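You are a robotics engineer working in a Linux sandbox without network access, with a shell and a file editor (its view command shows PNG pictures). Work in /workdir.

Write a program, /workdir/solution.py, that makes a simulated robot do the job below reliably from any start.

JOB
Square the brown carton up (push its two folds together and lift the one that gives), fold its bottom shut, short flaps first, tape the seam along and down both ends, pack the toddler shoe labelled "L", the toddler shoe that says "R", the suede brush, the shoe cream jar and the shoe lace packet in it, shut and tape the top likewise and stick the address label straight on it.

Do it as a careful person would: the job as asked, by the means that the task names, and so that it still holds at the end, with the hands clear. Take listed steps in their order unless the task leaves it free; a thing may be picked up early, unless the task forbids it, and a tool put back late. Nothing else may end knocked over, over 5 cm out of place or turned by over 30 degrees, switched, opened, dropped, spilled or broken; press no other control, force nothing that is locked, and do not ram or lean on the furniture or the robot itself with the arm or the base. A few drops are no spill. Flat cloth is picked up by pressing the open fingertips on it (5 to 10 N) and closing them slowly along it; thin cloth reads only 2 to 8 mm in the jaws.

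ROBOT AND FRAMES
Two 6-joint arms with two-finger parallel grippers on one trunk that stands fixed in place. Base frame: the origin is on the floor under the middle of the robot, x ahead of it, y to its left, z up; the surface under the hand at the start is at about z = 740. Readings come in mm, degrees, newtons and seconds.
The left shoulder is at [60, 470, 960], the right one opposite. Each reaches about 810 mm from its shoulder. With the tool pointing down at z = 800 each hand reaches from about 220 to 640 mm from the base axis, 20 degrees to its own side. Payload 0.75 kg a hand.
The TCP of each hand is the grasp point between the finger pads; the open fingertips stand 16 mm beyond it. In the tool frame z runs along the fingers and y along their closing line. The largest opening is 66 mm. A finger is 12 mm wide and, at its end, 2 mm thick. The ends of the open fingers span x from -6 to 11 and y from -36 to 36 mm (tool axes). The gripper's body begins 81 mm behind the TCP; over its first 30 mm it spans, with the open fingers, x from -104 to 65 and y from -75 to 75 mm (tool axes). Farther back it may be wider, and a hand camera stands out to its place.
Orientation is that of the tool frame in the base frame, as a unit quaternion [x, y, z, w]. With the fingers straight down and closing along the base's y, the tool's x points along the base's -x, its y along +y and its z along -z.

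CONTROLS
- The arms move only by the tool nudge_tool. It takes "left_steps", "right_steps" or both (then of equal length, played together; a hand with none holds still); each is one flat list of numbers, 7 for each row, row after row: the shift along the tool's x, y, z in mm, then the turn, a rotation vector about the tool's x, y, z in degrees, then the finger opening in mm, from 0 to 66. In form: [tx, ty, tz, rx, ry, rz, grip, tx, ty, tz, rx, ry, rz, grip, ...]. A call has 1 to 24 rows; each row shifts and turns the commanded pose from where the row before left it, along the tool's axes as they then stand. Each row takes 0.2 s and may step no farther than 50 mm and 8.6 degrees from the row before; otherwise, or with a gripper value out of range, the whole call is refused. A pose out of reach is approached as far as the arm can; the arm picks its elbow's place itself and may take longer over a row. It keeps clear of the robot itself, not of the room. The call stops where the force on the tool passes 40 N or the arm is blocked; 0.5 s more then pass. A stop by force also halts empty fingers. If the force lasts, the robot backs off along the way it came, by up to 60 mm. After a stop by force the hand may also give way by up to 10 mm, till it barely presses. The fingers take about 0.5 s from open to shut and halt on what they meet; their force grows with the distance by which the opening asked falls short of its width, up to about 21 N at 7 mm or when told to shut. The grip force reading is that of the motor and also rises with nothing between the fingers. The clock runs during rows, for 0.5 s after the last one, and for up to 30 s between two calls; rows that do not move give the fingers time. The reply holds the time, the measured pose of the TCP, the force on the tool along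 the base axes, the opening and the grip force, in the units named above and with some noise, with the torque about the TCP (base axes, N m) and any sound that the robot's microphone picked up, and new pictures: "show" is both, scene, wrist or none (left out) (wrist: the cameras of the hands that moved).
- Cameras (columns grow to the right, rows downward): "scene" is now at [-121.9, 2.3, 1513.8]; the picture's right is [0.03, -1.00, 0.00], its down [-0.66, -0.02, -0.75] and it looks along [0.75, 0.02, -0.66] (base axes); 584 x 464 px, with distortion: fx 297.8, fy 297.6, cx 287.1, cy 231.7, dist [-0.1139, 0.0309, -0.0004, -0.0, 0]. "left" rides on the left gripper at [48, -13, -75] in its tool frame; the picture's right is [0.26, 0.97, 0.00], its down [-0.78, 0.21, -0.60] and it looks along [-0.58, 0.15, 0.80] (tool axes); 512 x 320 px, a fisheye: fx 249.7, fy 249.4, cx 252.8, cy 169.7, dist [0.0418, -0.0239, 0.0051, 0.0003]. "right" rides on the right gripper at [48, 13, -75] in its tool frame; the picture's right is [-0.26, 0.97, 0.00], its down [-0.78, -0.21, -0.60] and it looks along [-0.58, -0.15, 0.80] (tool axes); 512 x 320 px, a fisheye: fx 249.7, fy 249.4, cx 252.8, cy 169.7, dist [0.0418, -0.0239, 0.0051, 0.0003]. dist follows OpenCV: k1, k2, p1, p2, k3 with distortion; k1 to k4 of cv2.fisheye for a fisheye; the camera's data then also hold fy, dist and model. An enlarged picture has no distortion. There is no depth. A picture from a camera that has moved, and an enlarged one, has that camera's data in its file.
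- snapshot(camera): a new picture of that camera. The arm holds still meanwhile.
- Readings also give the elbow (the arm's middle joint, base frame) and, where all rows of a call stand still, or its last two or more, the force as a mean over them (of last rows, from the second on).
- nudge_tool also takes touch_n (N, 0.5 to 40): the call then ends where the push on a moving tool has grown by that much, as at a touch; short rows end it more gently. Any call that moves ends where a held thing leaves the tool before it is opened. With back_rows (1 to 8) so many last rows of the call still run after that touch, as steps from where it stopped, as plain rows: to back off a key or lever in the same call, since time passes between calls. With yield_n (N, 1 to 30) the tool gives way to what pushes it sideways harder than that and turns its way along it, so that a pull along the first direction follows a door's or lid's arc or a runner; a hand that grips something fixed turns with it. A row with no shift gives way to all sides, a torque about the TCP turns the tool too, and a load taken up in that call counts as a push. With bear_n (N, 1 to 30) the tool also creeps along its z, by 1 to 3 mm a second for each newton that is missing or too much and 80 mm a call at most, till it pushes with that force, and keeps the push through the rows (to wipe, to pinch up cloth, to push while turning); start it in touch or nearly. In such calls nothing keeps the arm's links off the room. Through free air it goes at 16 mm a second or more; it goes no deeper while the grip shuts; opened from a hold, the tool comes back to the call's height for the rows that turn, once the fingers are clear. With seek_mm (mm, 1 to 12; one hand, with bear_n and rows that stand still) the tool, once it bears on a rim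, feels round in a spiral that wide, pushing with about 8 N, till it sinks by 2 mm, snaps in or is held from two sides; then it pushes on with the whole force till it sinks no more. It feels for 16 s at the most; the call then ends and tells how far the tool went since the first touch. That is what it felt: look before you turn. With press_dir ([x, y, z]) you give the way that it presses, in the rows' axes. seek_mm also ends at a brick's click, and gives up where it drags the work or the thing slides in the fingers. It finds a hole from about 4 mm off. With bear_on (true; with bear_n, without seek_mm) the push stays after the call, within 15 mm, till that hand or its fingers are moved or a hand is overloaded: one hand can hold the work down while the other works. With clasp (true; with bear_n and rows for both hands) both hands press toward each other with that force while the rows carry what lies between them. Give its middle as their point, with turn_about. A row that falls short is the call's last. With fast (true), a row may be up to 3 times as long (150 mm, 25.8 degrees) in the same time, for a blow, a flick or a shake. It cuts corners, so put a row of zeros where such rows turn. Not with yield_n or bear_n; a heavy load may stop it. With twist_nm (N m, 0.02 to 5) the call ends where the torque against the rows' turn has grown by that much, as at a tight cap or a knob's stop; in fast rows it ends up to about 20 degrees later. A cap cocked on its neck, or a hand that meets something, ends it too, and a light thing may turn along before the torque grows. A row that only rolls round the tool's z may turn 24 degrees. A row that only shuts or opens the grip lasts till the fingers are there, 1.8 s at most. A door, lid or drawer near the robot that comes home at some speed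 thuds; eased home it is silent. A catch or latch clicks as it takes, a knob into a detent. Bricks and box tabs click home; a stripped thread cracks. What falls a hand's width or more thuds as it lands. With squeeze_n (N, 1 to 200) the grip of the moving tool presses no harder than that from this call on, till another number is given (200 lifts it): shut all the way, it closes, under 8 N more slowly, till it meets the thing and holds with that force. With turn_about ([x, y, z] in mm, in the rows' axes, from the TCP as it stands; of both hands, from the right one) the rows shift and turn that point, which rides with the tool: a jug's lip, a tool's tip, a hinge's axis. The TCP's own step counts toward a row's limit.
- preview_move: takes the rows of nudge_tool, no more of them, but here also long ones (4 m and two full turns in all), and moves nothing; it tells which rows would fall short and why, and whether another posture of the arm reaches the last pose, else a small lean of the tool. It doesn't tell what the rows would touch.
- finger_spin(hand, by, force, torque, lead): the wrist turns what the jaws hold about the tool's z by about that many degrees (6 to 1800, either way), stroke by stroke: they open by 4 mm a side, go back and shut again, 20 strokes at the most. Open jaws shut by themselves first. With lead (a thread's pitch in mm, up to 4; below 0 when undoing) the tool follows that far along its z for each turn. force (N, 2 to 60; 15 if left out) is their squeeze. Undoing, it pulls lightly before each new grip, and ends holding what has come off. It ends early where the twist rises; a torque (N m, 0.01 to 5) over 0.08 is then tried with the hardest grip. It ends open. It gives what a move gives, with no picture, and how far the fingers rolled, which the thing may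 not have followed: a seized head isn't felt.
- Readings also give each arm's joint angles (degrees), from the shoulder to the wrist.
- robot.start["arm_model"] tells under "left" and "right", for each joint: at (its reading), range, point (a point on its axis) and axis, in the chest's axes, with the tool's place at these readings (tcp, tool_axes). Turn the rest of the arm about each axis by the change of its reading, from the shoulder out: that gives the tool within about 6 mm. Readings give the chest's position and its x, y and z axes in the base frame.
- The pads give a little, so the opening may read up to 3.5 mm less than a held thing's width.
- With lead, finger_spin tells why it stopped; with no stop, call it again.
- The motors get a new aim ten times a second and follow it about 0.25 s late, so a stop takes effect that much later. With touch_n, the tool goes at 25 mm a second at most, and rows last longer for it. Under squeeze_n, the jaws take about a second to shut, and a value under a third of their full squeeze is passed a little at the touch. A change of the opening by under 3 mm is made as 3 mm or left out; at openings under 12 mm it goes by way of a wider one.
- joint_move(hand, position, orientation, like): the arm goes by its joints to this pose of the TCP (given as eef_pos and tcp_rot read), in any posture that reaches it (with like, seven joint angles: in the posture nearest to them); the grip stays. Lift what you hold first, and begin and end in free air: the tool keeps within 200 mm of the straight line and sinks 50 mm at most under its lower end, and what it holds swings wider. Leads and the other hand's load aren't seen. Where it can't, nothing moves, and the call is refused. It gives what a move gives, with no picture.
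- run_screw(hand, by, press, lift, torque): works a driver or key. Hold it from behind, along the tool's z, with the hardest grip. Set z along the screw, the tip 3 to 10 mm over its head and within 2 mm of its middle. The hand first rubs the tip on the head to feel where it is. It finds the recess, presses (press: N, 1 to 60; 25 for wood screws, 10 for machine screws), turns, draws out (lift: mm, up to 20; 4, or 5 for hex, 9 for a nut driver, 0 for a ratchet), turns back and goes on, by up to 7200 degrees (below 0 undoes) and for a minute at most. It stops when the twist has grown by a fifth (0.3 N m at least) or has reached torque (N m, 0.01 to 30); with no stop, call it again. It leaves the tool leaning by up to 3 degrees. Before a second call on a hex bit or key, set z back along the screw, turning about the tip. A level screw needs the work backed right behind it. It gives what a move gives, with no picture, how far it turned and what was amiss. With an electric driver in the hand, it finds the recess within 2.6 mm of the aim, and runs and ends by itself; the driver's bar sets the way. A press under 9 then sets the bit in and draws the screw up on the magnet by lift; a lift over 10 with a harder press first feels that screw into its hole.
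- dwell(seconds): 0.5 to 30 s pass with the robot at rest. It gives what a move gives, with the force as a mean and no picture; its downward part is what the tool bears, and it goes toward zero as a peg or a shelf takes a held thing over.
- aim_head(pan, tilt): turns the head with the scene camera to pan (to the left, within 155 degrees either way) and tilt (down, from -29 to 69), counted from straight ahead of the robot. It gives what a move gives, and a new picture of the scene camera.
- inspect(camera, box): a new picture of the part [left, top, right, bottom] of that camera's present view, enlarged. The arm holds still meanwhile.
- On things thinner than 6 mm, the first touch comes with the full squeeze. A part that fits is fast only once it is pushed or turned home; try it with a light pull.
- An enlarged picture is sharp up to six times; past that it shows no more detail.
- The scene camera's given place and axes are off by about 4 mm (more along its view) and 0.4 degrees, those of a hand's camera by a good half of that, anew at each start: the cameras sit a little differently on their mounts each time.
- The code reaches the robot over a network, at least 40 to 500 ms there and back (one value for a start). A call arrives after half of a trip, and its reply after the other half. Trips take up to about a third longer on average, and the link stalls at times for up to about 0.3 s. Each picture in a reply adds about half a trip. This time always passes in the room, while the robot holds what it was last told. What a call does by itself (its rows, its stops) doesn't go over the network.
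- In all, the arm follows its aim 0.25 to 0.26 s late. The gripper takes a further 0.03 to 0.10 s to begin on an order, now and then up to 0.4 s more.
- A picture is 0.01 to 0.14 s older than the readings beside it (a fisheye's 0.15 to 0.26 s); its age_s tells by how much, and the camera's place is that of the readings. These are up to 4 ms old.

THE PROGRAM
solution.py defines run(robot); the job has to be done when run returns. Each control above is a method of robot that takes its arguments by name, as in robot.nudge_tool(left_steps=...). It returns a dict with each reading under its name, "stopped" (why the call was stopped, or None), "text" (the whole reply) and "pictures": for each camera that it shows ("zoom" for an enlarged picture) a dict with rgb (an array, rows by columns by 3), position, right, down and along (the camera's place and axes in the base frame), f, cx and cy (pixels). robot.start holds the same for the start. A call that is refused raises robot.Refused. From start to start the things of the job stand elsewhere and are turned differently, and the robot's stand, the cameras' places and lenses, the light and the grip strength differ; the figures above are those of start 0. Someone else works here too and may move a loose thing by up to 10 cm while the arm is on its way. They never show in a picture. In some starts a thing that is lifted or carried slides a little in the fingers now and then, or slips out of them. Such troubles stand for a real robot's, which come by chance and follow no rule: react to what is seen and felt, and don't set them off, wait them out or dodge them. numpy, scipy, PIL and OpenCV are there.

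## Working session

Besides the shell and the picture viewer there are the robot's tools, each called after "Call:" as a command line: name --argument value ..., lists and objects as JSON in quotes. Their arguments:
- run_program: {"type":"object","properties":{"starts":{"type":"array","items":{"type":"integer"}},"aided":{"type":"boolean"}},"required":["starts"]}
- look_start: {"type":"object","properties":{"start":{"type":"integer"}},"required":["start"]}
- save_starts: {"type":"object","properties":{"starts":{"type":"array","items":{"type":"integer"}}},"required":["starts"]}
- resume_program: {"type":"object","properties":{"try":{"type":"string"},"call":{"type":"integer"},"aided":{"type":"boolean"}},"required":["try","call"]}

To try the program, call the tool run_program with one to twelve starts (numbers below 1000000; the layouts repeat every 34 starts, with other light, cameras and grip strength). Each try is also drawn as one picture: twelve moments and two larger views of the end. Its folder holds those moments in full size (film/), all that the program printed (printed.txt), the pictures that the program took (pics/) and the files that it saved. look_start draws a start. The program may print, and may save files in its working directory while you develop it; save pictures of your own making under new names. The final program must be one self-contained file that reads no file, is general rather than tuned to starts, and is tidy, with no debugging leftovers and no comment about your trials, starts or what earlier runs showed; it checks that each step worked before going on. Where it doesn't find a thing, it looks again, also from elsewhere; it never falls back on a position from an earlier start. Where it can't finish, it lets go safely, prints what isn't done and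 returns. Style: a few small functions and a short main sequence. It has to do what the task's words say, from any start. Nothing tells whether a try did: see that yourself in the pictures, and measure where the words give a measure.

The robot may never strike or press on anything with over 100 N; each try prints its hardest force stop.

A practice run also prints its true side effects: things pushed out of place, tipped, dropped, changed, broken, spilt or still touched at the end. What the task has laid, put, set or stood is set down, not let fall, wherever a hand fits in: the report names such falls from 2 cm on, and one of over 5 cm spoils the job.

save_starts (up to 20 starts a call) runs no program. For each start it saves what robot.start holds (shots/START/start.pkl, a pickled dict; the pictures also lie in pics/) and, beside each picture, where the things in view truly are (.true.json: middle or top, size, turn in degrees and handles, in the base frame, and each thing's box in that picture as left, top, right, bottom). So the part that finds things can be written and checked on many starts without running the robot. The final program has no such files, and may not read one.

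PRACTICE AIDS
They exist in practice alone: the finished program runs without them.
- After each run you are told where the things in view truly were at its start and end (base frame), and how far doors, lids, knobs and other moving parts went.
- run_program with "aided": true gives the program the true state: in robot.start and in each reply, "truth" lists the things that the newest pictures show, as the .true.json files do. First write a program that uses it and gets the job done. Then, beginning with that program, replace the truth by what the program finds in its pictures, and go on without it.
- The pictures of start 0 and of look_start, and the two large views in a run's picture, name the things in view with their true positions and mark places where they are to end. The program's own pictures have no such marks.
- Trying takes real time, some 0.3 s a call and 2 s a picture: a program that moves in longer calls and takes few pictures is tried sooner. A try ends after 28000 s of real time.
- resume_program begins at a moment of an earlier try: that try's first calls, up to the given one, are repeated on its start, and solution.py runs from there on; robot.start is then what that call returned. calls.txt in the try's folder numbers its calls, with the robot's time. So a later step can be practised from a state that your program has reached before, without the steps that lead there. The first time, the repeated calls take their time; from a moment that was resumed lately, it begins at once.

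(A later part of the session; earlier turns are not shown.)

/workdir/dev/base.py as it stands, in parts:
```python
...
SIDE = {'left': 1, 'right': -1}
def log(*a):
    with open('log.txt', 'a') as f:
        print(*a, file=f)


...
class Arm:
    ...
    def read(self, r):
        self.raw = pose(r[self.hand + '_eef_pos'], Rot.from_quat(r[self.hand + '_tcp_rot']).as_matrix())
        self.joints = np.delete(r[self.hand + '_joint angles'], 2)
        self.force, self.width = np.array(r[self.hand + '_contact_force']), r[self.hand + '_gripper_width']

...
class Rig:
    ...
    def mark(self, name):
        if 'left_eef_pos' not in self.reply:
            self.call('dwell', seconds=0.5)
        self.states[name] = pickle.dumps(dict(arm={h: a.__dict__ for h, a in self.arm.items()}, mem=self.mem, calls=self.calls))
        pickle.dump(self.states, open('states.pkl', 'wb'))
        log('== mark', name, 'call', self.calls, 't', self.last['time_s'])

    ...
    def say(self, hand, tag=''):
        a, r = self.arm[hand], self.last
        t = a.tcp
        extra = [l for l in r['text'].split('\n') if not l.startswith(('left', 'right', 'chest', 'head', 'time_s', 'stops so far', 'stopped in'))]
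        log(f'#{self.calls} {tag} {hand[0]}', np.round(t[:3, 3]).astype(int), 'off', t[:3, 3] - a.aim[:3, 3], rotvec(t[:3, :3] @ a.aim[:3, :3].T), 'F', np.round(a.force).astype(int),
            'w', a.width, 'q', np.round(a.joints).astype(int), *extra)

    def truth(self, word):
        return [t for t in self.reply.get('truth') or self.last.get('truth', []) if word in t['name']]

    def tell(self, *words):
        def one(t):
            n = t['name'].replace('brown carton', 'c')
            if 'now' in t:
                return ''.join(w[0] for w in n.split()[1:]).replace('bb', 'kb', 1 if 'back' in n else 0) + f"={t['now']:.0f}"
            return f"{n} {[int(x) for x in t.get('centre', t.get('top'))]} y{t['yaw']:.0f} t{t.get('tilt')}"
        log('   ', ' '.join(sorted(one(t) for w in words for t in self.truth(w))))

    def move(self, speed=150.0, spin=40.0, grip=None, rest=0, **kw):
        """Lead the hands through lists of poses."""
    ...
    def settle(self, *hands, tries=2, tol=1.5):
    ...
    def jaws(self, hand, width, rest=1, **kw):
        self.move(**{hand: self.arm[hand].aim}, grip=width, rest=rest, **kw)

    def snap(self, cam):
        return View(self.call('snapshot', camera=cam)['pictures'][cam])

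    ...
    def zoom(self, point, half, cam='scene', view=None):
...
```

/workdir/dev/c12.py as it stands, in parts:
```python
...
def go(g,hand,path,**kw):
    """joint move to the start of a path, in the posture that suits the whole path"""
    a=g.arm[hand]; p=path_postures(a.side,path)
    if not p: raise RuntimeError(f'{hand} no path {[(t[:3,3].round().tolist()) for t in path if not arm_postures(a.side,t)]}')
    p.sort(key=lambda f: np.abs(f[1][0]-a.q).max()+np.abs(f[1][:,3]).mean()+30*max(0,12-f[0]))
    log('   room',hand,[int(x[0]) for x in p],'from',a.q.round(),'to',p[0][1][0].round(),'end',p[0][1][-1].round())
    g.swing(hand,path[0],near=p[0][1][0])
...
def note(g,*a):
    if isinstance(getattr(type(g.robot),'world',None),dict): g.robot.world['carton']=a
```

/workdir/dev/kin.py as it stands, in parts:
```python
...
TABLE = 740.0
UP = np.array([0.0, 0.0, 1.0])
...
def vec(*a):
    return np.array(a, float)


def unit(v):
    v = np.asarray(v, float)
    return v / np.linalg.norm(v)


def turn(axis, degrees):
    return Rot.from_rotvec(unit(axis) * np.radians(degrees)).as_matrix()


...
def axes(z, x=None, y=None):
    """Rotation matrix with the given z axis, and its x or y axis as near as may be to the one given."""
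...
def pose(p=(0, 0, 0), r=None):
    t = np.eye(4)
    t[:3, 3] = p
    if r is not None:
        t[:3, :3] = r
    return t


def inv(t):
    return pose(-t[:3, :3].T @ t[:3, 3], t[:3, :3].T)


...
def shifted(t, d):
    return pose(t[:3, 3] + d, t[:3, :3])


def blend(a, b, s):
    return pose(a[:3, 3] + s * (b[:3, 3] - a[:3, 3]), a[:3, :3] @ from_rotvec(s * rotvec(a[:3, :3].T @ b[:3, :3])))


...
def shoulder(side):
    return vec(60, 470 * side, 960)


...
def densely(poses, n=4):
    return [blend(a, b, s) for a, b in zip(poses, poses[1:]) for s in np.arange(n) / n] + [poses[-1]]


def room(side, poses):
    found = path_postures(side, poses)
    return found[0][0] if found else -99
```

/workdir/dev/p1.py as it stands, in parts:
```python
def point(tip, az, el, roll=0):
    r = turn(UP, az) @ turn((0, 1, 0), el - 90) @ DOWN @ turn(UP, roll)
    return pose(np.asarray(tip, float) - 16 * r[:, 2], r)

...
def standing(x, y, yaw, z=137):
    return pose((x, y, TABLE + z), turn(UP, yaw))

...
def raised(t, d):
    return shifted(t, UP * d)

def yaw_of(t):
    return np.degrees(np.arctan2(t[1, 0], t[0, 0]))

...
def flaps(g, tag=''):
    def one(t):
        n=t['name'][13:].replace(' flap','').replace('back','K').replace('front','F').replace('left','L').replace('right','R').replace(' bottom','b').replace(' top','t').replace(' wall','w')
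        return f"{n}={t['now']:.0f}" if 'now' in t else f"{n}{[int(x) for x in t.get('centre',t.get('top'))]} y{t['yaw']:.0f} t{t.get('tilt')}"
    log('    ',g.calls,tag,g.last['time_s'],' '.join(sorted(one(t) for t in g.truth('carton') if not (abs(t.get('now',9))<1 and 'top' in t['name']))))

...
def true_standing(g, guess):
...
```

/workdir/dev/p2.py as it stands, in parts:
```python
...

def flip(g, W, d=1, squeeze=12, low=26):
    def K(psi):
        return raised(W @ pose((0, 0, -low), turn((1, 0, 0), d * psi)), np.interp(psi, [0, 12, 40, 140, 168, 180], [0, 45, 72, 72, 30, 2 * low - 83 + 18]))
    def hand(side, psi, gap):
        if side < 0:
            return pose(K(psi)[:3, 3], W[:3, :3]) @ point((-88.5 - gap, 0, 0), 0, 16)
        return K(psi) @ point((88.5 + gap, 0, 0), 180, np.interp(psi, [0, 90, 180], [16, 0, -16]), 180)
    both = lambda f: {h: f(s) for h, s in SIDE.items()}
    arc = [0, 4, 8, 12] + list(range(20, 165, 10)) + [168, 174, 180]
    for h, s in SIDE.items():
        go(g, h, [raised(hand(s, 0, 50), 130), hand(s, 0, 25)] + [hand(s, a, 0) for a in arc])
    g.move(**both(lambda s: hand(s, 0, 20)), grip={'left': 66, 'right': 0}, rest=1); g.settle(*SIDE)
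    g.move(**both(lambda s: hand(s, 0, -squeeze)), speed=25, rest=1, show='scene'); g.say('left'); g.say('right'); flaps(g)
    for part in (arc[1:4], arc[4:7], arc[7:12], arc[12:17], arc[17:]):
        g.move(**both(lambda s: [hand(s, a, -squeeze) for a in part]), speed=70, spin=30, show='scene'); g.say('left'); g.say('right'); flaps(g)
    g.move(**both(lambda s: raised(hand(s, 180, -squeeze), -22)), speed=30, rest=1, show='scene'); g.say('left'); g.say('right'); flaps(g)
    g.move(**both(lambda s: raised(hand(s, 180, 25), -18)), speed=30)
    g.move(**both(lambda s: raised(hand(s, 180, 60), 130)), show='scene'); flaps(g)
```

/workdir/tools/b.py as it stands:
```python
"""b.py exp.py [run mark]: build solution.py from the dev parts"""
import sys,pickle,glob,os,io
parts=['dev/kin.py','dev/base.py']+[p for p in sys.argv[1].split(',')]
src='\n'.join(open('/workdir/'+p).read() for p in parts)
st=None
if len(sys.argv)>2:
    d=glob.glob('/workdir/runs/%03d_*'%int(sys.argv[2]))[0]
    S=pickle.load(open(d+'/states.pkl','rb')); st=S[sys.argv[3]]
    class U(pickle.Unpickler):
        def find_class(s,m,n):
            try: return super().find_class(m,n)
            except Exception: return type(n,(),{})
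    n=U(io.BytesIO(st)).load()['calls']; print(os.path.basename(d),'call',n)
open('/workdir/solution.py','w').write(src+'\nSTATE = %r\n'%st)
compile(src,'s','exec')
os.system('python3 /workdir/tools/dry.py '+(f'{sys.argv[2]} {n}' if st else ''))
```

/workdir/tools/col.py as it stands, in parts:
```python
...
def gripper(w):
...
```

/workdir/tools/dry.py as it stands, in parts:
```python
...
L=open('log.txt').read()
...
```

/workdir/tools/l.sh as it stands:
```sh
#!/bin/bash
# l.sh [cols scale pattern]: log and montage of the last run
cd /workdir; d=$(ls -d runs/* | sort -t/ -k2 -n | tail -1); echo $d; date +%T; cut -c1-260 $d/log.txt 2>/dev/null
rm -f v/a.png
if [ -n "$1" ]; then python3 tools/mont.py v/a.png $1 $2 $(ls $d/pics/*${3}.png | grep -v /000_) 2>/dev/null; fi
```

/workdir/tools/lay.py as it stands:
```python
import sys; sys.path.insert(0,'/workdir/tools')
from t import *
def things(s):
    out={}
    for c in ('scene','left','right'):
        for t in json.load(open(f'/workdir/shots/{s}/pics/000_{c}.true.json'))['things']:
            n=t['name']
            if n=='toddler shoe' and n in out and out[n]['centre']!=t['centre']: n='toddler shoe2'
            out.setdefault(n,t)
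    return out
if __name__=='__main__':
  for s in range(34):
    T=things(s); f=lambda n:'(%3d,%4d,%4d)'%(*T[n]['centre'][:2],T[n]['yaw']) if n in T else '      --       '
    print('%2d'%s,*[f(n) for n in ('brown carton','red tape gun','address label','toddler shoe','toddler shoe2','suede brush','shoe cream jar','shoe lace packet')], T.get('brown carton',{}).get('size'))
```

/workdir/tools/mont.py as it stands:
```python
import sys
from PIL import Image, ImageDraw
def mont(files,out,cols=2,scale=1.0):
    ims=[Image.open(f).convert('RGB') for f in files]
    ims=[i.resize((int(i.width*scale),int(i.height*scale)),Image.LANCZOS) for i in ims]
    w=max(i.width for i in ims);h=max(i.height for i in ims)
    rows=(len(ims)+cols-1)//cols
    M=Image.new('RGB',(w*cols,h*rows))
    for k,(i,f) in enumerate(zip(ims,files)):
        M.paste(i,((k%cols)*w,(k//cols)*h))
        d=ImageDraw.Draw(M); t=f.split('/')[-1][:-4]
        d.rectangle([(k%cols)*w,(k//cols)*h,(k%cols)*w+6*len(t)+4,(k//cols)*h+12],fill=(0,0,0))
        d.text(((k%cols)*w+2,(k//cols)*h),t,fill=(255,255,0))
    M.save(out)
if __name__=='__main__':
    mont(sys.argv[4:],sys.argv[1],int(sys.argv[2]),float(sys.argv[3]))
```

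Call:
resume_program --try "049_start12" --call 155 --aided true

```text
start 12: the program ran to its end; ended at 424 s after 49 calls; force stops 1, the hardest at 40 N; side effects: none; picture: runs/053_start12/film.png
truly, at the start (base frame, mm): brown carton middle [441.0, 100.0, 742.0], turned -90.0 degrees; toddler shoe middle [371.0, 385.0, 762.0], turned 0.0 degrees; brown carton inside top [396.0, 100.0, 828.0], turned -90.0 degrees; toddler shoe middle [669.0, 396.0, 762.0], turned -71.0 degrees; suede brush middle [504.0, 267.0, 754.0], turned -34.0 degrees; shoe cream jar middle [558.0, 453.0, 759.0], turned -73.0 degrees; shoe lace packet middle [606.0, 263.0, 751.0], turned -88.0 degrees; address label middle [511.0, -450.0, 815.0], turned -90.0 degrees; brown carton back bottom flap middle [347.0, -70.0, 752.0], turned to 0.0 degrees (shut 90.0, open 0.0); brown carton back wall middle [441.0, -70.0, 752.0], turned to 178.0 degrees (shut 90.0, open 0.0); brown carton front bottom flap middle [347.0, 100.0, 742.0], turned to 0.0 degrees (shut 90.0, open 0.0); brown carton back top flap middle [535.0, -70.0, 752.0], turned to 0.0 degrees (shut 90.0, open 0.0); brown carton left bottom flap middle [351.0, 135.0, 749.0], turned to 0.0 degrees (shut 90.0, open 0.0); brown carton left wall middle [441.0, 135.0, 749.0], turned to 2.0 degrees (shut 90.0, open 0.0); red tape gun middle [455.0, -298.0, 769.0], turned 5.0 degrees; brown carton front top flap middle [535.0, 100.0, 742.0], turned to 0.0 degrees (shut 90.0, open 0.0)
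truly, at the end (base frame, mm): brown carton middle [374.0, -113.0, 876.0], turned -21.0 degrees; toddler shoe middle [371.0, 385.0, 762.0], turned 0.0 degrees; brown carton inside top [405.0, -32.0, 921.0], turned -21.0 degrees; toddler shoe middle [669.0, 396.0, 762.0], turned -71.0 degrees; suede brush middle [504.0, 268.0, 754.0], turned -34.0 degrees; shoe cream jar middle [558.0, 453.0, 759.0], turned -73.0 degrees; shoe lace packet middle [610.0, 263.0, 751.0], turned -82.0 degrees; address label middle [511.0, -450.0, 815.0], turned -90.0 degrees; brown carton back wall middle [442.0, 47.0, 876.0], turned to 92.3 degrees (shut 90.0, open 0.0); brown carton back bottom flap middle [427.0, 6.0, 928.0], turned to 89.5 degrees (shut 90.0, open 0.0); brown carton front top flap middle [374.0, -113.0, 783.0], turned to -0.2 degrees (shut 90.0, open 0.0); brown carton front bottom flap middle [390.0, -73.0, 928.0], turned to 89.5 degrees (shut 90.0, open 0.0); brown carton right bottom flap middle [482.0, -60.0, 923.0], turned to 89.7 degrees (shut 90.0, open 0.0); brown carton left bottom flap middle [334.0, -7.0, 923.0], turned to 89.7 degrees (shut 90.0, open 0.0); brown carton left wall middle [294.0, 10.0, 876.0], turned to 87.7 degrees (shut 90.0, open 0.0); brown carton right wall middle [522.0, -77.0, 876.0], turned to 87.7 degrees (shut 90.0, open 0.0)
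truly, parts that move: brown carton back bottom flap turns from 90 (shut) to 0 (open) degrees: 0 at the start, 0 to 89.9 on the way, 89.5 at the end; brown carton back wall turns from 90 (shut) to 0 (open) degrees: 178 at the start, 92.3 to 178 on the way, 92.3 at the end; brown carton front bottom flap turns from 90 (shut) to 0 (open) degrees: 0 at the start, 0 to 89.6 on the way, 89.5 at the end; brown carton back top flap turns from 90 (shut) to 0 (open) degrees: 0 at the start, 0 to 3.4 on the way, 1.4 at the end; brown carton left bottom flap turns from 90 (shut) to 0 (open) degrees: 0 at the start, 0 to 89.7 on the way, 89.7 at the end; brown carton left wall turns from 90 (shut) to 0 (open) degrees: 2 at the start, 2 to 87.7 on the way, 87.7 at the end; brown carton front top flap turns from 90 (shut) to 0 (open) degrees: 0 at the start, -2 to 1.9 on the way, -0.2 at the end; brown carton right bottom flap turns from 90 (shut) to 0 (open) degrees: 89.7 at the start, 89.7 to 89.7 on the way, 89.7 at the end
```

```bash
cd /workdir && tools/l.sh | grep -v Kw | cut -c1-150
```

```text
runs/053_start12
00:18:46
   room left [17, 20] from [  25.   29.   72. -122.  -86.  -97.] to [  22.   37.   74. -106.  -88. -111.] end [  25.   50.   78. -104.  -81. -126.]
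   room right [31, 1] from [  33.   -6.  137.  -44.   23. -113.] to [ 37. -12. 146. -47. -36.  33.] end [ 40.  21. 146. -26. -62.   6.]
16 0 12 (5, 876.0, 90, -27) (-8, 889.0, 82, -12) (-8, 890.0, 82, -11)
16 0 12 (11, 876.0, 90, -26) (-8, 888.0, 81, -9) (-9, 888.0, 81, -7)
16 20 12 (9, 876.0, 90, -25) (-13, 883.0, 82, -13) (-13, 883.0, 82, -12)
4 0 12 (7, 876.0, 90, -26) (8, 907.0, 90, -11) (8, 907.0, 89, -12)
#192 STOP stopped in row 9 (right hand): the force on the tool passed its limit at 40 N (the reading l [451  71 870] off [23.8 30.7 -1.1] [ 0.6 -0.4  
#192 STOP stopped in row 9 (right hand): the force on the tool passed its limit at 40 N (the reading r [ 388 -130  867] off [ 17.4 -21.6  -4.4] [-0.4 
16 0 24 (9, 876.0, 90, 0) (9, 907.0, 83, -23) (3, 901.0, 80, -20)
-8 20 12 (13, 876.0, 90, -25) (14, 911.0, 87, -13) (13, 911.0, 87, -14)
== mark end call 204 t 423.9
```

```bash
cd /workdir
cat > /tmp/s1.py <<'E'
import sys; sys.path.insert(0,'/workdir/tools')
from t import *
import col
DOWN = axes(-UP, x=(-1, 0, 0))
# carton frame: x across (t), y along (s), floor z=0 ; tool x toward +y
def orient(lx,ly,yaw=0):
    return turn(UP,yaw)@turn((0,1,0),lx)@turn((1,0,0),-ly)@axes(-UP,x=(0,1,0))
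def ext(R,w,tipz):
    P=np.vstack(list(col.gripper(w).values())); P=(P-(0,0,16))@R.T+(0,0,tipz)
    P=P[P[:,2]<190]
    return P[:,0].min(),P[:,0].max(),P[:,1].min(),P[:,1].max(),P[np.hypot(P[:,0],P[:,1])>55][:,2].min()
for ly in (-10,0,10,20,30,40):
  for lx in (0,10,17,25):
    e=ext(orient(lx,ly),50,14)
    print(ly,lx,'t %.0f..%.0f s %.0f..%.0f low %.0f'%(-85-e[0],85-e[1],-120-e[2],120-e[3],e[4]),end=' | ')
  print()
import lay
for s in range(34):
    T=lay.things(s); out=[]
    for n in ('toddler shoe','toddler shoe2','suede brush','shoe cream jar','shoe lace packet'):
        if n not in T: out.append('--'); continue
        c=vec(*T[n]['centre']); yaw=T[n]['yaw']; d=c[:2]-(60,470); rel=(yaw-np.degrees(np.arctan2(d[1],d[0]))+90)%180-90
        if 'jar' in n: rel=0
        need=None
        for l in range(0,56,5):
            h=216*np.sin(np.radians(l)); D=np.linalg.norm(d)
            w=np.sqrt(D*D+h*h-2*D*h*np.cos(np.radians(rel))+(755+216*np.cos(np.radians(l))-960)**2)
            if w<578: need=l; break
        out.append('%3d/%3d/%4s'%(np.linalg.norm(d),rel,need))
    print(s,*out)
for n,t in lay.things(12).items():
    if 'carton' not in n: print(t)
E
python3 /tmp/s1.py
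```

```text
-10 0 t -10..10 s 12..71 low 74 | -10 10 t -27..-11 s 12..71 low 54 | -10 17 t -40..-24 s 12..71 low 41 | -10 25 t -56..-36 s 12..71 low 31 | 
0 0 t -10..10 s -15..55 low 90 | 0 10 t -28..-10 s -15..55 low 61 | 0 17 t -42..-23 s -15..55 low 48 | 0 25 t -58..-35 s -15..55 low 36 | 
10 0 t -10..10 s -36..36 low 74 | 10 10 t -27..-11 s -36..36 low 54 | 10 17 t -40..-24 s -36..36 low 41 | 10 25 t -56..-36 s -36..36 low 31 | 
20 0 t -10..10 s -60..19 low 61 | 20 10 t -26..-10 s -60..19 low 46 | 20 17 t -38..-23 s -60..19 low 37 | 20 25 t -52..-35 s -60..15 low 27 | 
30 0 t -10..10 s -86..-9 low 48 | 30 10 t -24..-9 s -86..-14 low 37 | 30 17 t -35..-21 s -86..-19 low 29 | 30 25 t -48..-33 s -86..-25 low 22 | 
40 0 t -10..10 s -113..-56 low 38 | 40 10 t -22..-8 s -113..-56 low 28 | 40 17 t -31..-19 s -113..-56 low 23 | 40 25 t -42..-30 s -113..-56 low 17 | 
0 441/ 20/   0 375/ 24/   0 563/-26/   0 706/  0/  40 534/-59/   0
1 385/ 20/   0 444/ 33/   0 511/ 14/   0 646/  0/  20 500/ 40/   0
2 318/ -3/   0 332/ 11/   0 572/-19/   0 449/  0/   0 563/-80/   0
3 475/-22/   0 385/ 24/   0 540/ 13/   0 649/  0/  20 691/-39/  50
4 378/ 35/   0 356/ 45/   0 510/-21/   0 582/  0/   5 628/  9/  15
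5 311/ -2/   0 452/-83/   0 568/ 37/   0 445/  0/   0 589/  6/   5
6 364/ 34/   0 496/ 32/   0 642/-71/None 359/  0/   0 662/-11/  25
7 311/ -2/   0 281/ -6/   0 455/ 82/   0 535/  0/   0 620/ -1/  15
8 362/  5/   0 382/ 19/   0 404/ 67/   0 649/  0/  20 591/ -2/   5
9 362/  5/   0 382/ 19/   0 560/ 32/   0 339/  0/   0 556/ 76/   0
10 361/ 30/   0 415/ 41/   0 673/-83/None 670/  0/  30 505/-45/   0
11 362/  5/   0 570/ 86/   0 594/-82/None 658/  0/  25 486/-52/   0
12 322/ 15/   0 613/-64/  30 488/ -9/   0 498/  0/   0 583/-67/   5
13 312/  6/   0 335/ 21/   0 542/-74/   0 433/  0/   0 576/ 75/   0
14 322/ 15/   0 502/ 41/   0 616/-33/  15 358/  0/   0 485/ 59/   0
15 411/ 14/   0 369/ -2/   0 285/ 83/   0 573/  0/   0 596/ 83/None
16 345/  2/   0 414/ 15/   0 571/-74/   0 607/  0/  10 472/-87/   0
17 411/-15/   0 729/ 12/  50 696/ 86/None 587/  0/   5 466/ 11/   0
18 298/ 52/   0 382/ 40/   0 675/ -2/  30 497/  0/   0 535/-80/   0
19 347/ 25/   0 401/ 33/   0 623/-48/  20 579/  0/   5 524/-71/   0
20 341/  3/   0 387/ 12/   0 560/ 51/   0 486/  0/   0 666/-23/  30
21 281/ 11/   0 443/ 13/   0 579/-89/None 528/  0/   0 435/-23/   0
22 306/ 10/   0 362/ 32/   0 490/-76/   0 433/  0/   0 568/-52/   0
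23 322/ 15/   0 356/ 29/   0 627/ 71/None 376/  0/   0 512/  0/   0
24 335/ 14/   0 387/ 22/   0 662/-63/None 608/  0/  10 468/-49/   0
25 331/ 30/   0 408/ 48/   0 418/ 50/   0 692/  0/  35 576/ 51/   0
26 279/  7/   0 379/ 23/   0 550/ 40/   0 447/  0/   0 571/ 78/   0
27 275/ 13/   0 350/ 29/   0 379/-60/   0 549/  0/   0 560/-46/   0
28 381/-15/   0 287/ 22/   0 402/-32/   0 280/  0/   0 496/ 79/   0
29 288/-13/   0 564/-64/   0 427/-34/   0 363/  0/   0 540/-23/   0
30 322/ 15/   0 316/ 11/   0 463/-76/   0 542/  0/   0 627/-31/  20
31 317/ 28/   0 508/ 26/   0 655/ 46/  40 285/  0/   0 467/ 59/   0
32 298/ 41/   0 356/ 29/   0 552/-88/   0 481/  0/   0 426/ 37/   0
33 322/ 15/   0 356/ 29/   0 508/-51/   0 647/  0/  20 629/ 12/  15
{'name': 'toddler shoe', 'centre': [371.0, 385.0, 762.0], 'size': [130.0, 56.0, 44.0], 'yaw': 0.0, 'tilt': 0, 'foot_top_z': [740.0, 784.0], 'box': [134, 282, 165, 327]}
{'name': 'toddler shoe', 'centre': [669.0, 396.0, 762.0], 'size': [130.0, 56.0, 44.0], 'yaw': -71.0, 'tilt': 0, 'foot_top_z': [740.0, 784.0], 'box': [152, 216, 194, 237]}
{'name': 'suede brush', 'centre': [504.0, 267.0, 754.0], 'size': [95.0, 34.0, 28.0], 'yaw': -34.0, 'tilt': 0, 'foot_top_z': [740.0, 768.0], 'box': [186, 252, 216, 281]}
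{'name': 'shoe cream jar', 'centre': [558.0, 453.0, 759.0], 'size': [52.0, 52.0, 38.0], 'yaw': -73.0, 'tilt': 0, 'foot_top_z': [740.0, 778.0], 'box': [136, 240, 156, 260]}
{'name': 'shoe lace packet', 'centre': [606.0, 263.0, 751.0], 'size': [75.0, 40.0, 22.0], 'yaw': -88.0, 'tilt': 0, 'foot_top_z': [740.0, 762.0], 'box': [196, 235, 223, 249]}
{'name': 'address label', 'centre': [511.0, -450.0, 815.0], 'size': [76.0, 114.0, 0.0], 'yaw': -90.0, 'tilt': 0, 'foot_top_z': [814.0, 816.0], 'box': [435, 240, 473, 272]}
{'name': 'red tape gun', 'centre': [455.0, -298.0, 769.0], 'size': [307.0, 125.0, 58.0], 'yaw': 5.0, 'tilt': 0, 'foot_top_z': [740.0, 798.0], 'handles': [[363.0, -323.0, 769.0]], 'box': [372, 234, 430, 333]}
```

```bash
cd /workdir && python3 - <<'E'
s=open('dev/p2.py').read()
s=s[:s.index('def flip')]+'''def flip(g, W, goal, squeeze=12, low=28):
    def K(psi):
        k = blend(W, pose((*goal[:2, 3], W[2, 3]), goal[:3, :3]), np.interp(psi, [20, 140], [0, 1]))
        return raised(k @ pose((0, 0, -low)), np.interp(psi, [0, 12, 40, 140, 168, 180], [0, 45, 72, 72, 30, 2 * low - 83 + 18]))
    def hand(side, psi, gap):
        if side < 0:
            return K(psi) @ point((-88.5 - gap, 0, 12), 0, 28)
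        return K(psi) @ pose(r=turn((1, 0, 0), psi)) @ point((88.5 + gap, 0, 0), 180, np.interp(psi, [0, 90, 180], [17, 0, -13]), 180)
    both = lambda f: {h: f(s) for h, s in SIDE.items()}
    arc = [0, 4, 8, 12] + list(range(20, 165, 10)) + [168, 174, 180]
    for h, s in SIDE.items():
        go(g, h, [raised(hand(s, 0, 50), 130), hand(s, 0, 25)] + [hand(s, a, 0) for a in arc])
    g.move(**both(lambda s: hand(s, 0, 20)), grip={'left': 66, 'right': 0}, rest=1); g.settle(*SIDE)
    g.move(**both(lambda s: hand(s, 0, -squeeze)), speed=25, rest=1, show='scene'); g.say('left'); g.say('right'); flaps(g)
    for part in (arc[1:12], arc[12:]):
        g.move(**both(lambda s: [hand(s, a, -squeeze) for a in part]), speed=70, spin=30, show='scene'); g.say('left'); g.say('right'); flaps(g)
    g.move(**both(lambda s: raised(hand(s, 180, -squeeze), -20)), speed=30, rest=1, show='scene'); g.say('left'); g.say('right'); flaps(g)
    g.move(**both(lambda s: raised(hand(s, 180, 25), -16)), speed=30)
    g.move(**both(lambda s: raised(hand(s, 180, 60), 160)), show='scene'); flaps(g)

def true_upright(g, guess):
    W = true_standing(g, guess)
    t = g.truth('carton inside')
    if not t:
        t = [t for t in g.truth('carton') if t['name'] == 'brown carton'][0]
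        yaw = yaw_of(guess); yaw += (t['yaw'] + 90 - yaw + 90) % 180 - 90
        W = standing(*t['centre'][:2], yaw) @ pose((86.7, 0, 0))
    return standing(*W[:2, 3], yaw_of(W), 54)

GOODS = dict(shoe=(130, 56, 44), brush=(95, 34, 28), jar=(52, 52, 38), packet=(75, 40, 22))

def grasp(kind, lean):
    tip = (-22, 0, 16) if kind == 'shoe' else (0, 0, 7)
    return point(tip, 0, 90 - lean)

def slot(W, kind, t, s, tilt):
    _, w, h = GOODS[kind]
    lift = w / 2 * abs(np.sin(np.radians(tilt)))
    return W @ pose((t, s, -47 + lift), turn((0, 1, 0), tilt) @ turn(UP, -90))

def pack(g, W, kind, I, t, s, tilt, lean):
    G = grasp(kind, lean)
    flips = [I, I @ pose(r=turn(UP, 180))]
    I = max(flips, key=lambda i: room(1, [i @ G, raised(i @ G, 80)]) + 20 * i[:2, 0] @ unit(i[:2, 3] - shoulder(1)[:2]))
    T, P = I @ G, slot(W, kind, t, s, tilt) @ G
    go(g, 'left', [raised(T, 110), T])
    g.move(left=raised(T, 55), grip=66, rest=1); g.settle('left'); g.snap('left')
    g.move(left=T, speed=80, rest=1); g.settle('left')
    g.jaws('left', 0, rest=2); g.say('left', kind)
    g.move(left=raised(T, 130), rest=1, show='wrist'); g.tell(kind)
    wide = g.L.width + 12
    g.move(left=[raised(T, 230), raised(P, 215)], speed=200, spin=40, rest=1); g.settle('left'); g.say('left'); g.snap('left')
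    g.move(left=raised(P, 25), speed=100, rest=1); g.settle('left'); g.say('left')
    g.move(left=P, speed=40, rest=1, show='scene'); g.say('left'); g.tell(kind)
    g.jaws('left', min(wide, 66), rest=2)
    g.move(left=raised(P, 215), speed=100, show='scene'); g.tell(kind); flaps(g)

def true_item(g, word, k=0):
    t = g.truth(word)[k]
    return pose((*t['centre'][:2], TABLE), turn(UP, t['yaw']))

def rake(g, kind, I, pull=110):
    l, w, h = GOODS[kind]
    d = I[:3, 3] - shoulder(1); az = np.degrees(np.arctan2(d[1], d[0])); u = turn(UP, az)[:, 0]
    depth = l / 2 * abs(u @ I[:3, 0]) + w / 2 * abs(u @ I[:3, 1])
    tip = I[:3, 3] + u * (depth + 22) + UP * 8
    for el in range(80, 30, -3):
        T = point(tip, az, el)
        if room(1, [T, raised(T, 60)]) > 8: break
    T = point(tip + u * h / np.tan(np.radians(el)) * 0.6, az, el - 4)
    log('rake el', el)
    go(g, 'left', [raised(T, 80), T])
    g.move(left=raised(T, 40), grip=50); g.settle('left')
    g.move(left=T, speed=50, rest=1); g.say('left')
    g.move(left=shifted(T, -u * (pull + 25)), speed=70, rest=1, show='scene'); g.say('left'); g.tell(kind)
    g.move(left=[shifted(T, -u * pull + UP * 30), shifted(T, -u * (pull + 50) + UP * 150)], show='scene'); g.tell(kind)
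'''
open('dev/p2.py','w').write(s)
E
cat > dev/m.py <<'E'
def main(g):
    W = true_standing(g, standing(379, -30, 64)); note(g, W, {k: 90 for k in ('+x', '-x', '+y', '-y')})
    goal = standing(375, 10, 64, 54)
    flip(g, W, goal)
    W = true_upright(g, goal); note(g, W, {}, {k: 90 for k in ('+x', '-x', '+y', '-y')})
    g.move(right=shifted(g.R.aim, vec(0, -120, 30)))
    g.mark('flipped')
    item = lambda x, y, yaw: pose((x, y, TABLE), turn(UP, yaw))
    g.zoom(vec(371, 385, 760), 90)
    pack(g, W, 'shoe', item(371, 385, 0), -35, 45, 17, 3)
    pack(g, W, 'brush', item(504, 268, -34), 43, -68, -22, 28)
    pack(g, W, 'jar', item(558, 453, 0), -48, -75, 25, 28)
    g.mark('three')
    rake(g, 'packet', item(610, 263, -82))
    rake(g, 'shoe', item(669, 396, -71))
E
python3 tools/b.py $(cat P),dev/m.py 49 back
```

```text
JUMP right [ 45.2 -11.5 136.2 -60.7 -16.4  52.4] [ 44.8 -16.2 134.2 -83.  -14.9  75.4]
SWEEP left [501. 263. 898.] {'up+x': (27, 'finger', np.float64(0.4))}
DRY FAIL RuntimeError('left out of reach [448.7 -26.  988. ] None') [(693, "pack(g, W, 'brush', item(504, 268, -34), 43, -68, -22, 28)"), (657, "g.move(left=[raised(T, 230), raised(P, 215)], speed=200, spin=40, rest=1); g.settle('left'); g.say('")]
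room left [12, -50] from [  25.   29.   72. -122.  -86.  -97.] to [  22.   38.   75. -107.  -87. -113.] end [  23.   52.   83. -101.  -83.   46.] room right [16, 5] from [  33.   -6.  137.  -44.   23. -113.] to [ 39. -15. 140. -78. -22.  65.] end [ 50.  21. 132. -21. -36.  11.] room left [22, -3] from [  17.   33.   83. -108.  -95.   65.] to [ 17.  -2. 129.  -1.  50.  18.] end [ 17.  16. 134.  -2.  27.  19.] room left [5, 5] from [60. 32. 57. 10. 77. 35.] to [ 22.  18. 109.  13.  26. -22.] end [ 22.  33. 111.  34.  10. -44.]
049_start12 call 155
```

```bash
cd /workdir && python3 - <<'E'
s=open('dev/p2.py').read()
a=s.index('def grasp('); b=s.index('def true_item')
s=s[:a]+'''def grasp(kind, lean):
    tip = dict(shoe=(-22, 0, 16), brush=(-14, 0, 8)).get(kind, (0, 0, 7))
    return point(tip, 0, 90 - lean)

def pack(g, W, kind, I, t, s, tilt, lean):
    _, w, h = GOODS[kind]
    turns = range(0, 360, 20) if kind == 'jar' else (0, 180)
    def score(c):
        T = I @ pose(r=turn(UP, c[0])) @ grasp(kind, c[1])
        return min(room(1, densely([T, raised(T, 70)])), 18) - abs(c[1] - lean) * 0.4
    c = max(((a, l) for a in turns for l in range(lean - 15, lean + 21, 5)), key=score); log(kind, c, score(c))
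    T = I @ pose(r=turn(UP, c[0])) @ grasp(kind, c[1])
    lift = w / 2 * abs(np.sin(np.radians(tilt))) + 45 * abs(np.sin(np.radians(c[1] - lean)))
    P = W @ pose((t, s, -47 + lift), turn((0, 1, 0), tilt) @ turn(UP, -90)) @ grasp(kind, lean)
    E = W @ pose((t / 3, s / 3, 165), turn((0, 1, 0), tilt / 3) @ turn(UP, -90)) @ grasp(kind, lean + 10)
    down = [E, raised(P, 95), P]
    go(g, 'left', densely([raised(T, 70), T]))
    g.move(left=raised(T, 55), grip=66, rest=1); g.settle('left'); g.snap('left')
    g.move(left=T, speed=80, rest=1); g.settle('left')
    g.jaws('left', 0, rest=2); g.say('left', kind)
    g.move(left=raised(T, 70), rest=1, show='wrist'); g.tell(kind)
    wide = g.L.width + 12
    S = pose(shoulder(1))
    go(g, 'left', [S @ pose(r=turn(UP, 35)) @ inv(S) @ d for d in densely(down)])
    go(g, 'left', densely(down))
    g.move(left=raised(P, 95), speed=100, rest=1); g.settle('left'); g.say('left'); g.snap('left')
    g.move(left=raised(P, 20), speed=100, rest=1); g.settle('left')
    g.move(left=P, speed=40, rest=1, show='scene'); g.say('left'); g.tell(kind)
    g.jaws('left', min(wide, 66), rest=2)
    g.move(left=down[1::-1], speed=120, show='scene'); g.tell(kind); flaps(g)
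    go(g, 'left', [S @ pose(r=turn(UP, 35)) @ inv(S) @ E])

'''+s[b:]
open('dev/p2.py','w').write(s)
s=open('dev/m.py').read()
s=s.replace("43, -68, -22, 28","43, -66, -21, 22").replace("-48, -75, 25, 28","-46, -56, 24, 22")
open('dev/m.py','w').write(s)
E
V=1 python3 tools/b.py $(cat P),dev/m.py 49 back | grep -v "^#\|^ *[0-9]*  *[0-9.]* *$" | cut -c1-170
```

```text
JUMP right [ 45.2 -11.5 136.2 -60.7 -16.4  52.4] [ 44.8 -16.2 134.2 -83.  -14.9  75.4]
JUMP left [  8.1  41.   94.6 -21.8  -2.2  21.5] [  8.1  39.3  98.4  17.5  -4.5 -18. ]
JUMP left [  8.2  37.8 102.    4.9  -6.5  -5.2] [  8.1  37.1  98.2 -38.2  -2.1  37.9]
JUMP left [  8.1  37.1  98.2 -38.2  -2.1  37.9] [ 8.1 36.6 95.  -7.2  1.5  6.7]
dry ok
     156  328.6 Fb=90 Kb=90 Kw=92 Lb=90 Rb=90 [341, -108, 876] y-26 t90 inside[379, -31, 921] y-26 tNone
   room left [12, -50] from [  25.   29.   72. -122.  -86.  -97.] to [  22.   38.   75. -107.  -87. -113.] end [  23.   52.   83. -101.  -83.   46.]
   room right [16, 5] from [  33.   -6.  137.  -44.   23. -113.] to [ 39. -15. 140. -78. -22.  65.] end [ 50.  21. 132. -21. -36.  11.]
     161  339.5 Fb=90 Kb=90 Kw=92 Lb=90 Rb=90 [341, -108, 876] y-26 t90 inside[379, -31, 921] y-26 tNone
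     162  344.4 Fb=90 Kb=90 Kw=92 Lb=90 Rb=90 [341, -108, 876] y-26 t90 inside[379, -31, 921] y-26 tNone
     163  348.9 Fb=90 Kb=90 Kw=92 Lb=90 Rb=90 [341, -108, 876] y-26 t90 inside[379, -31, 921] y-26 tNone
     164  350.4 Fb=90 Kb=90 Kw=92 Lb=90 Rb=90 [341, -108, 876] y-26 t90 inside[379, -31, 921] y-26 tNone
     166  353.99999999999994 Fb=90 Kb=90 Kw=92 Lb=90 Rb=90 [341, -108, 876] y-26 t90 inside[379, -31, 921] y-26 tNone
     167  353.99999999999994 Fb=90 Kb=90 Kw=92 Lb=90 Rb=90 [341, -108, 876] y-26 t90 inside[379, -31, 921] y-26 tNone
== mark flipped call 168 t 355.49999999999994
shoe (0, 3) 18.0
   room left [22, -3] from [  17.   33.   83. -108.  -95.   65.] to [ 17.   4. 132.  -1.  42.  18.] end [ 17.  16. 134.  -2.  27.  19.]
    shoe cream jar [558, 453, 759] y-73 t0 shoe lace packet [610, 263, 751] y-82 t0 toddler shoe [371, 385, 762] y0 t0 toddler shoe [669, 396, 762] y-71 t0
   room left [19, -21] from [ 19.   3. 133.  -4.  38.  21.] to [26. 34. 55. -3. 78. 36.] end [24. 45. 76. 17. 48. 23.]
   room left [19, -21] from [28. 32. 57. -5. 74. 39.] to [61. 34. 55. -3. 78. 36.] end [59. 45. 76. 17. 48. 23.]
    shoe cream jar [558, 453, 759] y-73 t0 shoe lace packet [610, 263, 751] y-82 t0 toddler shoe [371, 385, 762] y0 t0 toddler shoe [669, 396, 762] y-71 t0
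    shoe cream jar [558, 453, 759] y-73 t0 shoe lace packet [610, 263, 751] y-82 t0 toddler shoe [371, 385, 762] y0 t0 toddler shoe [669, 396, 762] y-71 t0
     185  379.3999999999999 Fb=90 Kb=90 Kw=92 Lb=90 Rb=90 [341, -108, 876] y-26 t90 inside[379, -31, 921] y-26 tNone
   room left [19, -1] from [63. 34. 55. -5. 75. 39.] to [26. 34. 55. -3. 78. 36.] end [26. 34. 55. -3. 78. 36.]
brush (0, 17) 16.0
   room left [19, 0] from [28. 32. 57. -5. 74. 39.] to [ 23.  24. 104.   6.  35. -15.] end [ 23.  33. 106.   8.  25. -18.]
    suede brush [504, 268, 754] y-34 t0
   room left [0, 0] from [ 24.  23. 106.   3.  32. -13.] to [ 30.  33.  63. -27.  64.  44.] end [ 27.  65.  40. -31.  71.  41.]
   room left [0, 0] from [ 31.  32.  65. -30.  61.  47.] to [ 65.  33.  63. -27.  64.  44.] end [ 62.  65.  40. -31.  71.  41.]
    suede brush [504, 268, 754] y-34 t0
    suede brush [504, 268, 754] y-34 t0
     202  406.2999999999999 Fb=90 Kb=90 Kw=92 Lb=90 Rb=90 [341, -108, 876] y-26 t90 inside[379, -31, 921] y-26 tNone
   room left [27, 22] from [ 66.  33.  63. -30.  62.  46.] to [ 30.  33.  63. -27.  64.  44.] end [ 30.  33.  63. -27.  64.  44.]
jar (20, 22) 18.0
   room left [19, 12] from [ 31.  32.  65. -30.  61.  47.] to [  6.  27. 101. -17.  33.  39.] end [  6.  35. 102. -24.  24.  46.]
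    shoe cream jar [558, 453, 759] y-73 t0
   room left [13, -19] from [  7.  25. 104. -20.  30.  42.] to [ 27.  32.  65. -16.  54.  44.] end [20. 56. 59. 15. 34. 24.]
   room left [13, -19] from [ 28.  31.  67. -18.  50.  47.] to [ 62.  32.  65. -16.  54.  44.] end [55. 56. 59. 15. 34. 24.]
    shoe cream jar [558, 453, 759] y-73 t0
    shoe cream jar [558, 453, 759] y-73 t0
     221  434.99999999999983 Fb=90 Kb=90 Kw=92 Lb=90 Rb=90 [341, -108, 876] y-26 t90 inside[379, -31, 921] y-26 tNone
   room left [29, 10] from [ 64.  32.  65. -18.  51.  47.] to [ 27.  32.  65. -16.  54.  44.] end [ 27.  32.  65. -16.  54.  44.]
== mark three call 222 t 437.99999999999983
rake el 71
   room left [10, -5] from [ 28.  31.  67. -18.  50.  47.] to [21. 52. 51.  0. 54.  0.] end [21. 59. 53.  0. 44.  0.]
    shoe lace packet [610, 263, 751] y-82 t0
    shoe lace packet [610, 263, 751] y-82 t0
rake el 53
   room left [6, -5] from [ 22.  14. 103.  -3.  37.   3.] to [ 7. 55. 52.  0. 32.  0.] end [ 7. 64. 51.  0. 24.  0.]
    shoe cream jar [558, 453, 759] y-73 t0 shoe lace packet [610, 263, 751] y-82 t0 toddler shoe [371, 385, 762] y0 t0 toddler shoe [669, 396, 762] y-71 t0
    shoe cream jar [558, 453, 759] y-73 t0 shoe lace packet [610, 263, 751] y-82 t0 toddler shoe [371, 385, 762] y0 t0 toddler shoe [669, 396, 762] y-71 t0
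== mark end call 234 t 460.19999999999976

049_start12 call 155
```

```bash
cd /workdir && python3 - <<'E'
s=open('dev/p2.py').read()
a=s.index("    g.move(left=shifted(T, -u * (pull + 25))")
s=s[:a]+'''    U = point(tip - u * pull, az, min(el + 22, 82))
    g.move(left=U, speed=70, rest=1, show='scene'); g.say('left'); g.tell(kind)
    g.move(left=[shifted(U, u * 8 + UP * 10), raised(U, 130)], show='scene'); g.tell(kind)
'''
open('dev/p2.py','w').write(s)
E
python3 tools/b.py $(cat P),dev/m.py 49 back | cut -c1-170
```

```text
JUMP right [ 45.2 -11.5 136.2 -60.7 -16.4  52.4] [ 44.8 -16.2 134.2 -83.  -14.9  75.4]
dry ok
room left [12, -50] from [  25.   29.   72. -122.  -86.  -97.] to [  22.   38.   75. -107.  -87. -113.] end [  23.   52.   83. -101.  -83.   46.] room right [16, 5] from 
049_start12 call 155
```

Call:
resume_program --try "049_start12" --call 155 --aided true

```text
start 12: the program ran to its end; ended at 479 s after 91 calls; force stops 0; side effects: none; picture: runs/054_start12/film.png
truly, at the start (base frame, mm): brown carton middle [441.0, 100.0, 742.0], turned -90.0 degrees; toddler shoe middle [371.0, 385.0, 762.0], turned 0.0 degrees; brown carton inside top [396.0, 100.0, 828.0], turned -90.0 degrees; toddler shoe middle [669.0, 396.0, 762.0], turned -71.0 degrees; suede brush middle [504.0, 267.0, 754.0], turned -34.0 degrees; shoe cream jar middle [558.0, 453.0, 759.0], turned -73.0 degrees; shoe lace packet middle [606.0, 263.0, 751.0], turned -88.0 degrees; address label middle [511.0, -450.0, 815.0], turned -90.0 degrees; brown carton back bottom flap middle [347.0, -70.0, 752.0], turned to 0.0 degrees (shut 90.0, open 0.0); brown carton back wall middle [441.0, -70.0, 752.0], turned to 178.0 degrees (shut 90.0,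 open 0.0); brown carton front bottom flap middle [347.0, 100.0, 742.0], turned to 0.0 degrees (shut 90.0, open 0.0); brown carton back top flap middle [535.0, -70.0, 752.0], turned to 0.0 degrees (shut 90.0, open 0.0); brown carton left bottom flap middle [351.0, 135.0, 749.0], turned to 0.0 degrees (shut 90.0, open 0.0); brown carton left wall middle [441.0, 135.0, 749.0], turned to 2.0 degrees (shut 90.0, open 0.0); red tape gun middle [455.0, -298.0, 769.0], turned 5.0 degrees; brown carton front top flap middle [535.0, 100.0, 742.0], turned to 0.0 degrees (shut 90.0, open 0.0)
truly, at the end (base frame, mm): brown carton middle [344.0, -67.0, 792.0], turned 153.0 degrees; toddler shoe middle [342.0, -10.0, 769.0], turned -24.0 degrees; brown carton inside top [383.0, 10.0, 748.0], turned 153.0 degrees; toddler shoe middle [596.0, 417.0, 762.0], turned -102.0 degrees; suede brush middle [460.0, 17.0, 762.0], turned -25.0 degrees; shoe cream jar middle [424.0, -57.0, 766.0], turned -100.0 degrees; shoe lace packet middle [541.0, 298.0, 751.0], turned -80.0 degrees; address label middle [511.0, -450.0, 815.0], turned -90.0 degrees; brown carton front top flap middle [343.0, -67.0, 886.0], turned to 0.5 degrees (shut 90.0, open 0.0); brown carton left top flap middle [490.0, -45.0, 883.0], turned to -1.5 degrees (shut 90.0, open 0.0); red tape gun middle [459.0, -297.0, 769.0], turned 4.0 degrees; brown carton right top flap middle [271.0, 67.0, 883.0], turned to -1.4 degrees (shut 90.0, open 0.0); brown carton back top flap middle [417.0, 89.0, 887.0], turned to 1.0 degrees (shut 90.0, open 0.0); brown carton left wall middle [489.0, -44.0, 793.0], turned to 87.7 degrees (shut 90.0, open 0.0); brown carton back wall middle [417.0, 90.0, 794.0], turned to 92.3 degrees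 (shut 90.0, open 0.0); brown carton front bottom flap middle [364.0, -28.0, 742.0], turned to 89.6 degrees (shut 90.0, open 0.0)
truly, parts that move: brown carton back bottom flap turns from 90 (shut) to 0 (open) degrees: 0 at the start, 0 to 89.9 on the way, 89.6 at the end; brown carton back wall turns from 90 (shut) to 0 (open) degrees: 178 at the start, 92.3 to 178 on the way, 92.3 at the end; brown carton front bottom flap turns from 90 (shut) to 0 (open) degrees: 0 at the start, 0 to 89.6 on the way, 89.6 at the end; brown carton back top flap turns from 90 (shut) to 0 (open) degrees: 0 at the start, 0 to 1.7 on the way, 1 at the end; brown carton left bottom flap turns from 90 (shut) to 0 (open) degrees: 0 at the start, 0 to 89.7 on the way, 89.7 at the end; brown carton left wall turns from 90 (shut) to 0 (open) degrees: 2 at the start, 2 to 87.7 on the way, 87.7 at the end; brown carton front top flap turns from 90 (shut) to 0 (open) degrees: 0 at the start, 0 to 0.5 on the way, 0.5 at the end; brown carton right bottom flap turns from 90 (shut) to 0 (open) degrees: 89.7 at the start, 89.7 to 89.7 on the way, 89.7 at the end
```

```bash
cd /workdir && tools/l.sh 4 0.7 '[te][fo][to]*' | grep -v room | sed 's/Fb=90//;s/Kb=90//;s/Lb=90//;s/Rb=90//;s/shoe cream //g;s/shoe lace //g;s/toddler //g' | cut -c1-170; python3 tools/mont.py v/a.png 4 0.7 $(ls runs/054*/pics/*{zoom,left}.png | grep -v /000)
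```

```text
runs/054_start12
00:26:02
     156  330.0   Kw=92   [341, -108, 876] y-26 t90 inside[379, -31, 921] y-26 tNone
#162  l [433  64 854] off [13.4 12.5 -0.1] [-0.  -0.3  1.5] F [ 6 14  4] w 65.8 q [  28   51   79 -103  -80 -126]
#162  r [ 338 -123  859] off [ -1.2 -10.6  -9.9] [-1.5  1.1 -0.5] F [-11 -21   3] w 0.0 q [ 42  18 136 -28 -36  14]
     162  341.7   Kt=1 Kw=92  Lw=88  [352, -111, 876] y-25 t90 inside[388, -32, 921] y-25 tNone
#163  l [431  89 919] off [13.4 13.4 -2.4] [ 0.4 -0.2  1.9] F [15  7 -7] w 65.8 q [ 25  48  84 -92 -92 -40]
#163  r [337 -95 934] off [-0.2 -6.2 -6.8] [-1.1  0.5 -0.4] F [-10 -18   1] w 0.0 q [ 46   6 131 -39 -21  30]
     163  347.0   Kt=1 Kw=92  Lw=88  [370, -94, 921] y-8 t90 inside[450, -37, 922] y-8 tNone
#164  l [430 108 841] off [14.9 15.2 -2.7] [ 0.5 -0.4  2.1] F [-2 15  2] w 65.8 q [  24   51   85 -102  -84   46]
#164  r [334 -77 851] off [-1.4 -5.3 -8.7] [-1.6  0.8 -0.5] F [ -3 -11   4] w 0.0 q [ 49  22 130 -19 -33  10]
     164  351.9   Kt=1 Kw=92   Rw=88 [356, -68, 807] y156 t89 inside[392, 12, 764] y156 tNone
#165  l [430 106 823] off [14.6 13.1 -1.1] [ 0.9 -0.2  1.8] F [-2 17  6] w 65.8 q [  24   54   84 -102  -84   45]
#165  r [332 -78 829] off [ -3.5  -6.1 -10.1] [-1.7  1.  -0.2] F [ -8 -14   6] w 0.0 q [ 49  26 130 -18 -36   8]
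     165  353.8   Kt=1 Kw=92   Rw=88 [355, -70, 794] y156 t90 inside[390, 9, 748] y156 tNone
     167  358.1  Kt=1 Kw=92 Lw=88 Rw=88 [347, -70, 794] y155 t90 inside[384, 8, 748] y155 tNone
     168  359.5  Kt=1 Kw=92 Lw=88 Rw=88 [347, -70, 794] y155 t90 inside[384, 8, 748] y155 tNone
== mark flipped call 169 t 361.5
shoe (0, 3) 18.0
#177 shoe l [347 386 770] off [-1.6  0.7 -1.7] [0.2 0.3 0.1] F [-4  0  3] w 41.1 q [ 19  16 136  -4  24  21]
    jar [558, 453, 759] y-73 t0 packet [610, 263, 751] y-82 t0 shoe [372, 384, 834] y1 t0 shoe [669, 396, 762] y-71 t0
#183  l [312  15 879] off [ 0.2  1.7 -2.2] [ 0.4  0.2 -0.2] F [-6  9  0] w 41.1 q [58 30 83 13 53 26]
#188  l [311  14 789] off [-0.5  0.4  2.7] [-0.2  0.   0.2] F [1 1 1] w 41.1 q [58 39 87 16 41 22]
    packet [610, 263, 751] y-82 t0 shoe [333, -1, 783] y-23 t17 shoe [669, 396, 762] y-71 t0
    jar [558, 453, 759] y-73 t0 packet [610, 263, 751] y-82 t0 shoe [330, -8, 769] y-22 t4 shoe [669, 396, 762] y-71 t0
     190  393.3 Kt=1 Kw=92 Lw=88  Rt=-2 Rw=88 [333, -65, 792] y154 t90 inside[371, 13, 748] y154 tNone
brush (0, 17) 16.0
#198 brush l [489 279 762] off [ 0.8  0.5 -1.3] [ 0.2 -0.2 -0.3] F [ 0 -1  2] w 33.0 q [ 24  32 107   5  21 -15]
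    suede brush [507, 267, 828] y-34 t1
#203  l [441  21 873] off [ 0.5  0.6 -0.3] [0.2 0.4 0.1] F [-7 13  0] w 33.0 q [ 60  48  55 -33  70  40]
#208  l [439  21 778] off [-1.6  0.5  0.1] [ 0.  -0.   0.2] F [-3  5  3] w 33.0 q [ 61  56  59 -36  59  48]
    suede brush [458, 14, 774] y-27 t22
    suede brush [460, 17, 762] y-25 t1
     210  423.1   Kt=1 Kw=92 Lt=-2 Lw=88 Rt=-1 Rw=88 [344, -67, 792] y153 t90 inside[383, 10, 748] y153 tNone
jar (20, 22) 18.0
#220 jar l [552 452 760] off [-0.7  1.4 -2. ] [0.3 0.1 0.4] F [-3  1  2] w 48.9 q [  7  35 105 -28  20  50]
    jar [563, 452, 831] y-73 t1
#226  l [413 -47 871] off [-0.3 -0.3 -1.2] [0.1 0.2 0.4] F [-4  7  0] w 48.9 q [54 41 70 12 36 27]
#231  l [413 -46 779] off [-0.2  0.6  1.6] [ 0.  -0.1 -0.2] F [-4  4  4] w 48.9 q [54 50 73 17 25 20]
    jar [421, -50, 781] y-119 t25
    jar [424, -57, 766] y-100 t1
     233  455.8  Kt=1 Kw=92 Lt=-2 Lw=88 Rt=-1 Rw=88 [344, -67, 792] y153 t90 inside[383, 10, 748] y153 tNone
== mark three call 234 t 457.6
rake el 71
#237  l [660 244 761] off [-2.7  0.2 -2.1] [ 0.   0.7 -0.3] F [-8  3  4] w 49.9 q [22 58 57 -2 40  2]
#238  l [561 280 765] off [ 1.8 -2.   1. ] [-0.  -0.2 -0. ] F [10 -3 -4] w 49.9 q [22 44 80 -2 45  2]
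    packet [542, 297, 751] y-80 t0
    packet [541, 298, 751] y-80 t0
rake el 53
#244  l [752 387 765] off [-1.   1.2  4.9] [-0.1 -0.1  0.5] F [-12   2   4] w 49.9 q [ 8 61 56 -4 19  3]
#245  l [628 401 767] off [-2.6 -0.   3.8] [ 0.1  0.1 -0.3] F [ 8 -2 -5] w 49.9 q [ 8 47 76 -2 40  2]
    jar [424, -57, 766] y-100 t1 packet [541, 298, 751] y-80 t0 shoe [342, -10, 769] y-24 t5 shoe [597, 417, 762] y-102 t0
    jar [424, -57, 766] y-100 t1 packet [541, 298, 751] y-80 t0 shoe [342, -10, 769] y-24 t5 shoe [596, 417, 762] y-102 t0
== mark end call 246 t 479.0
```

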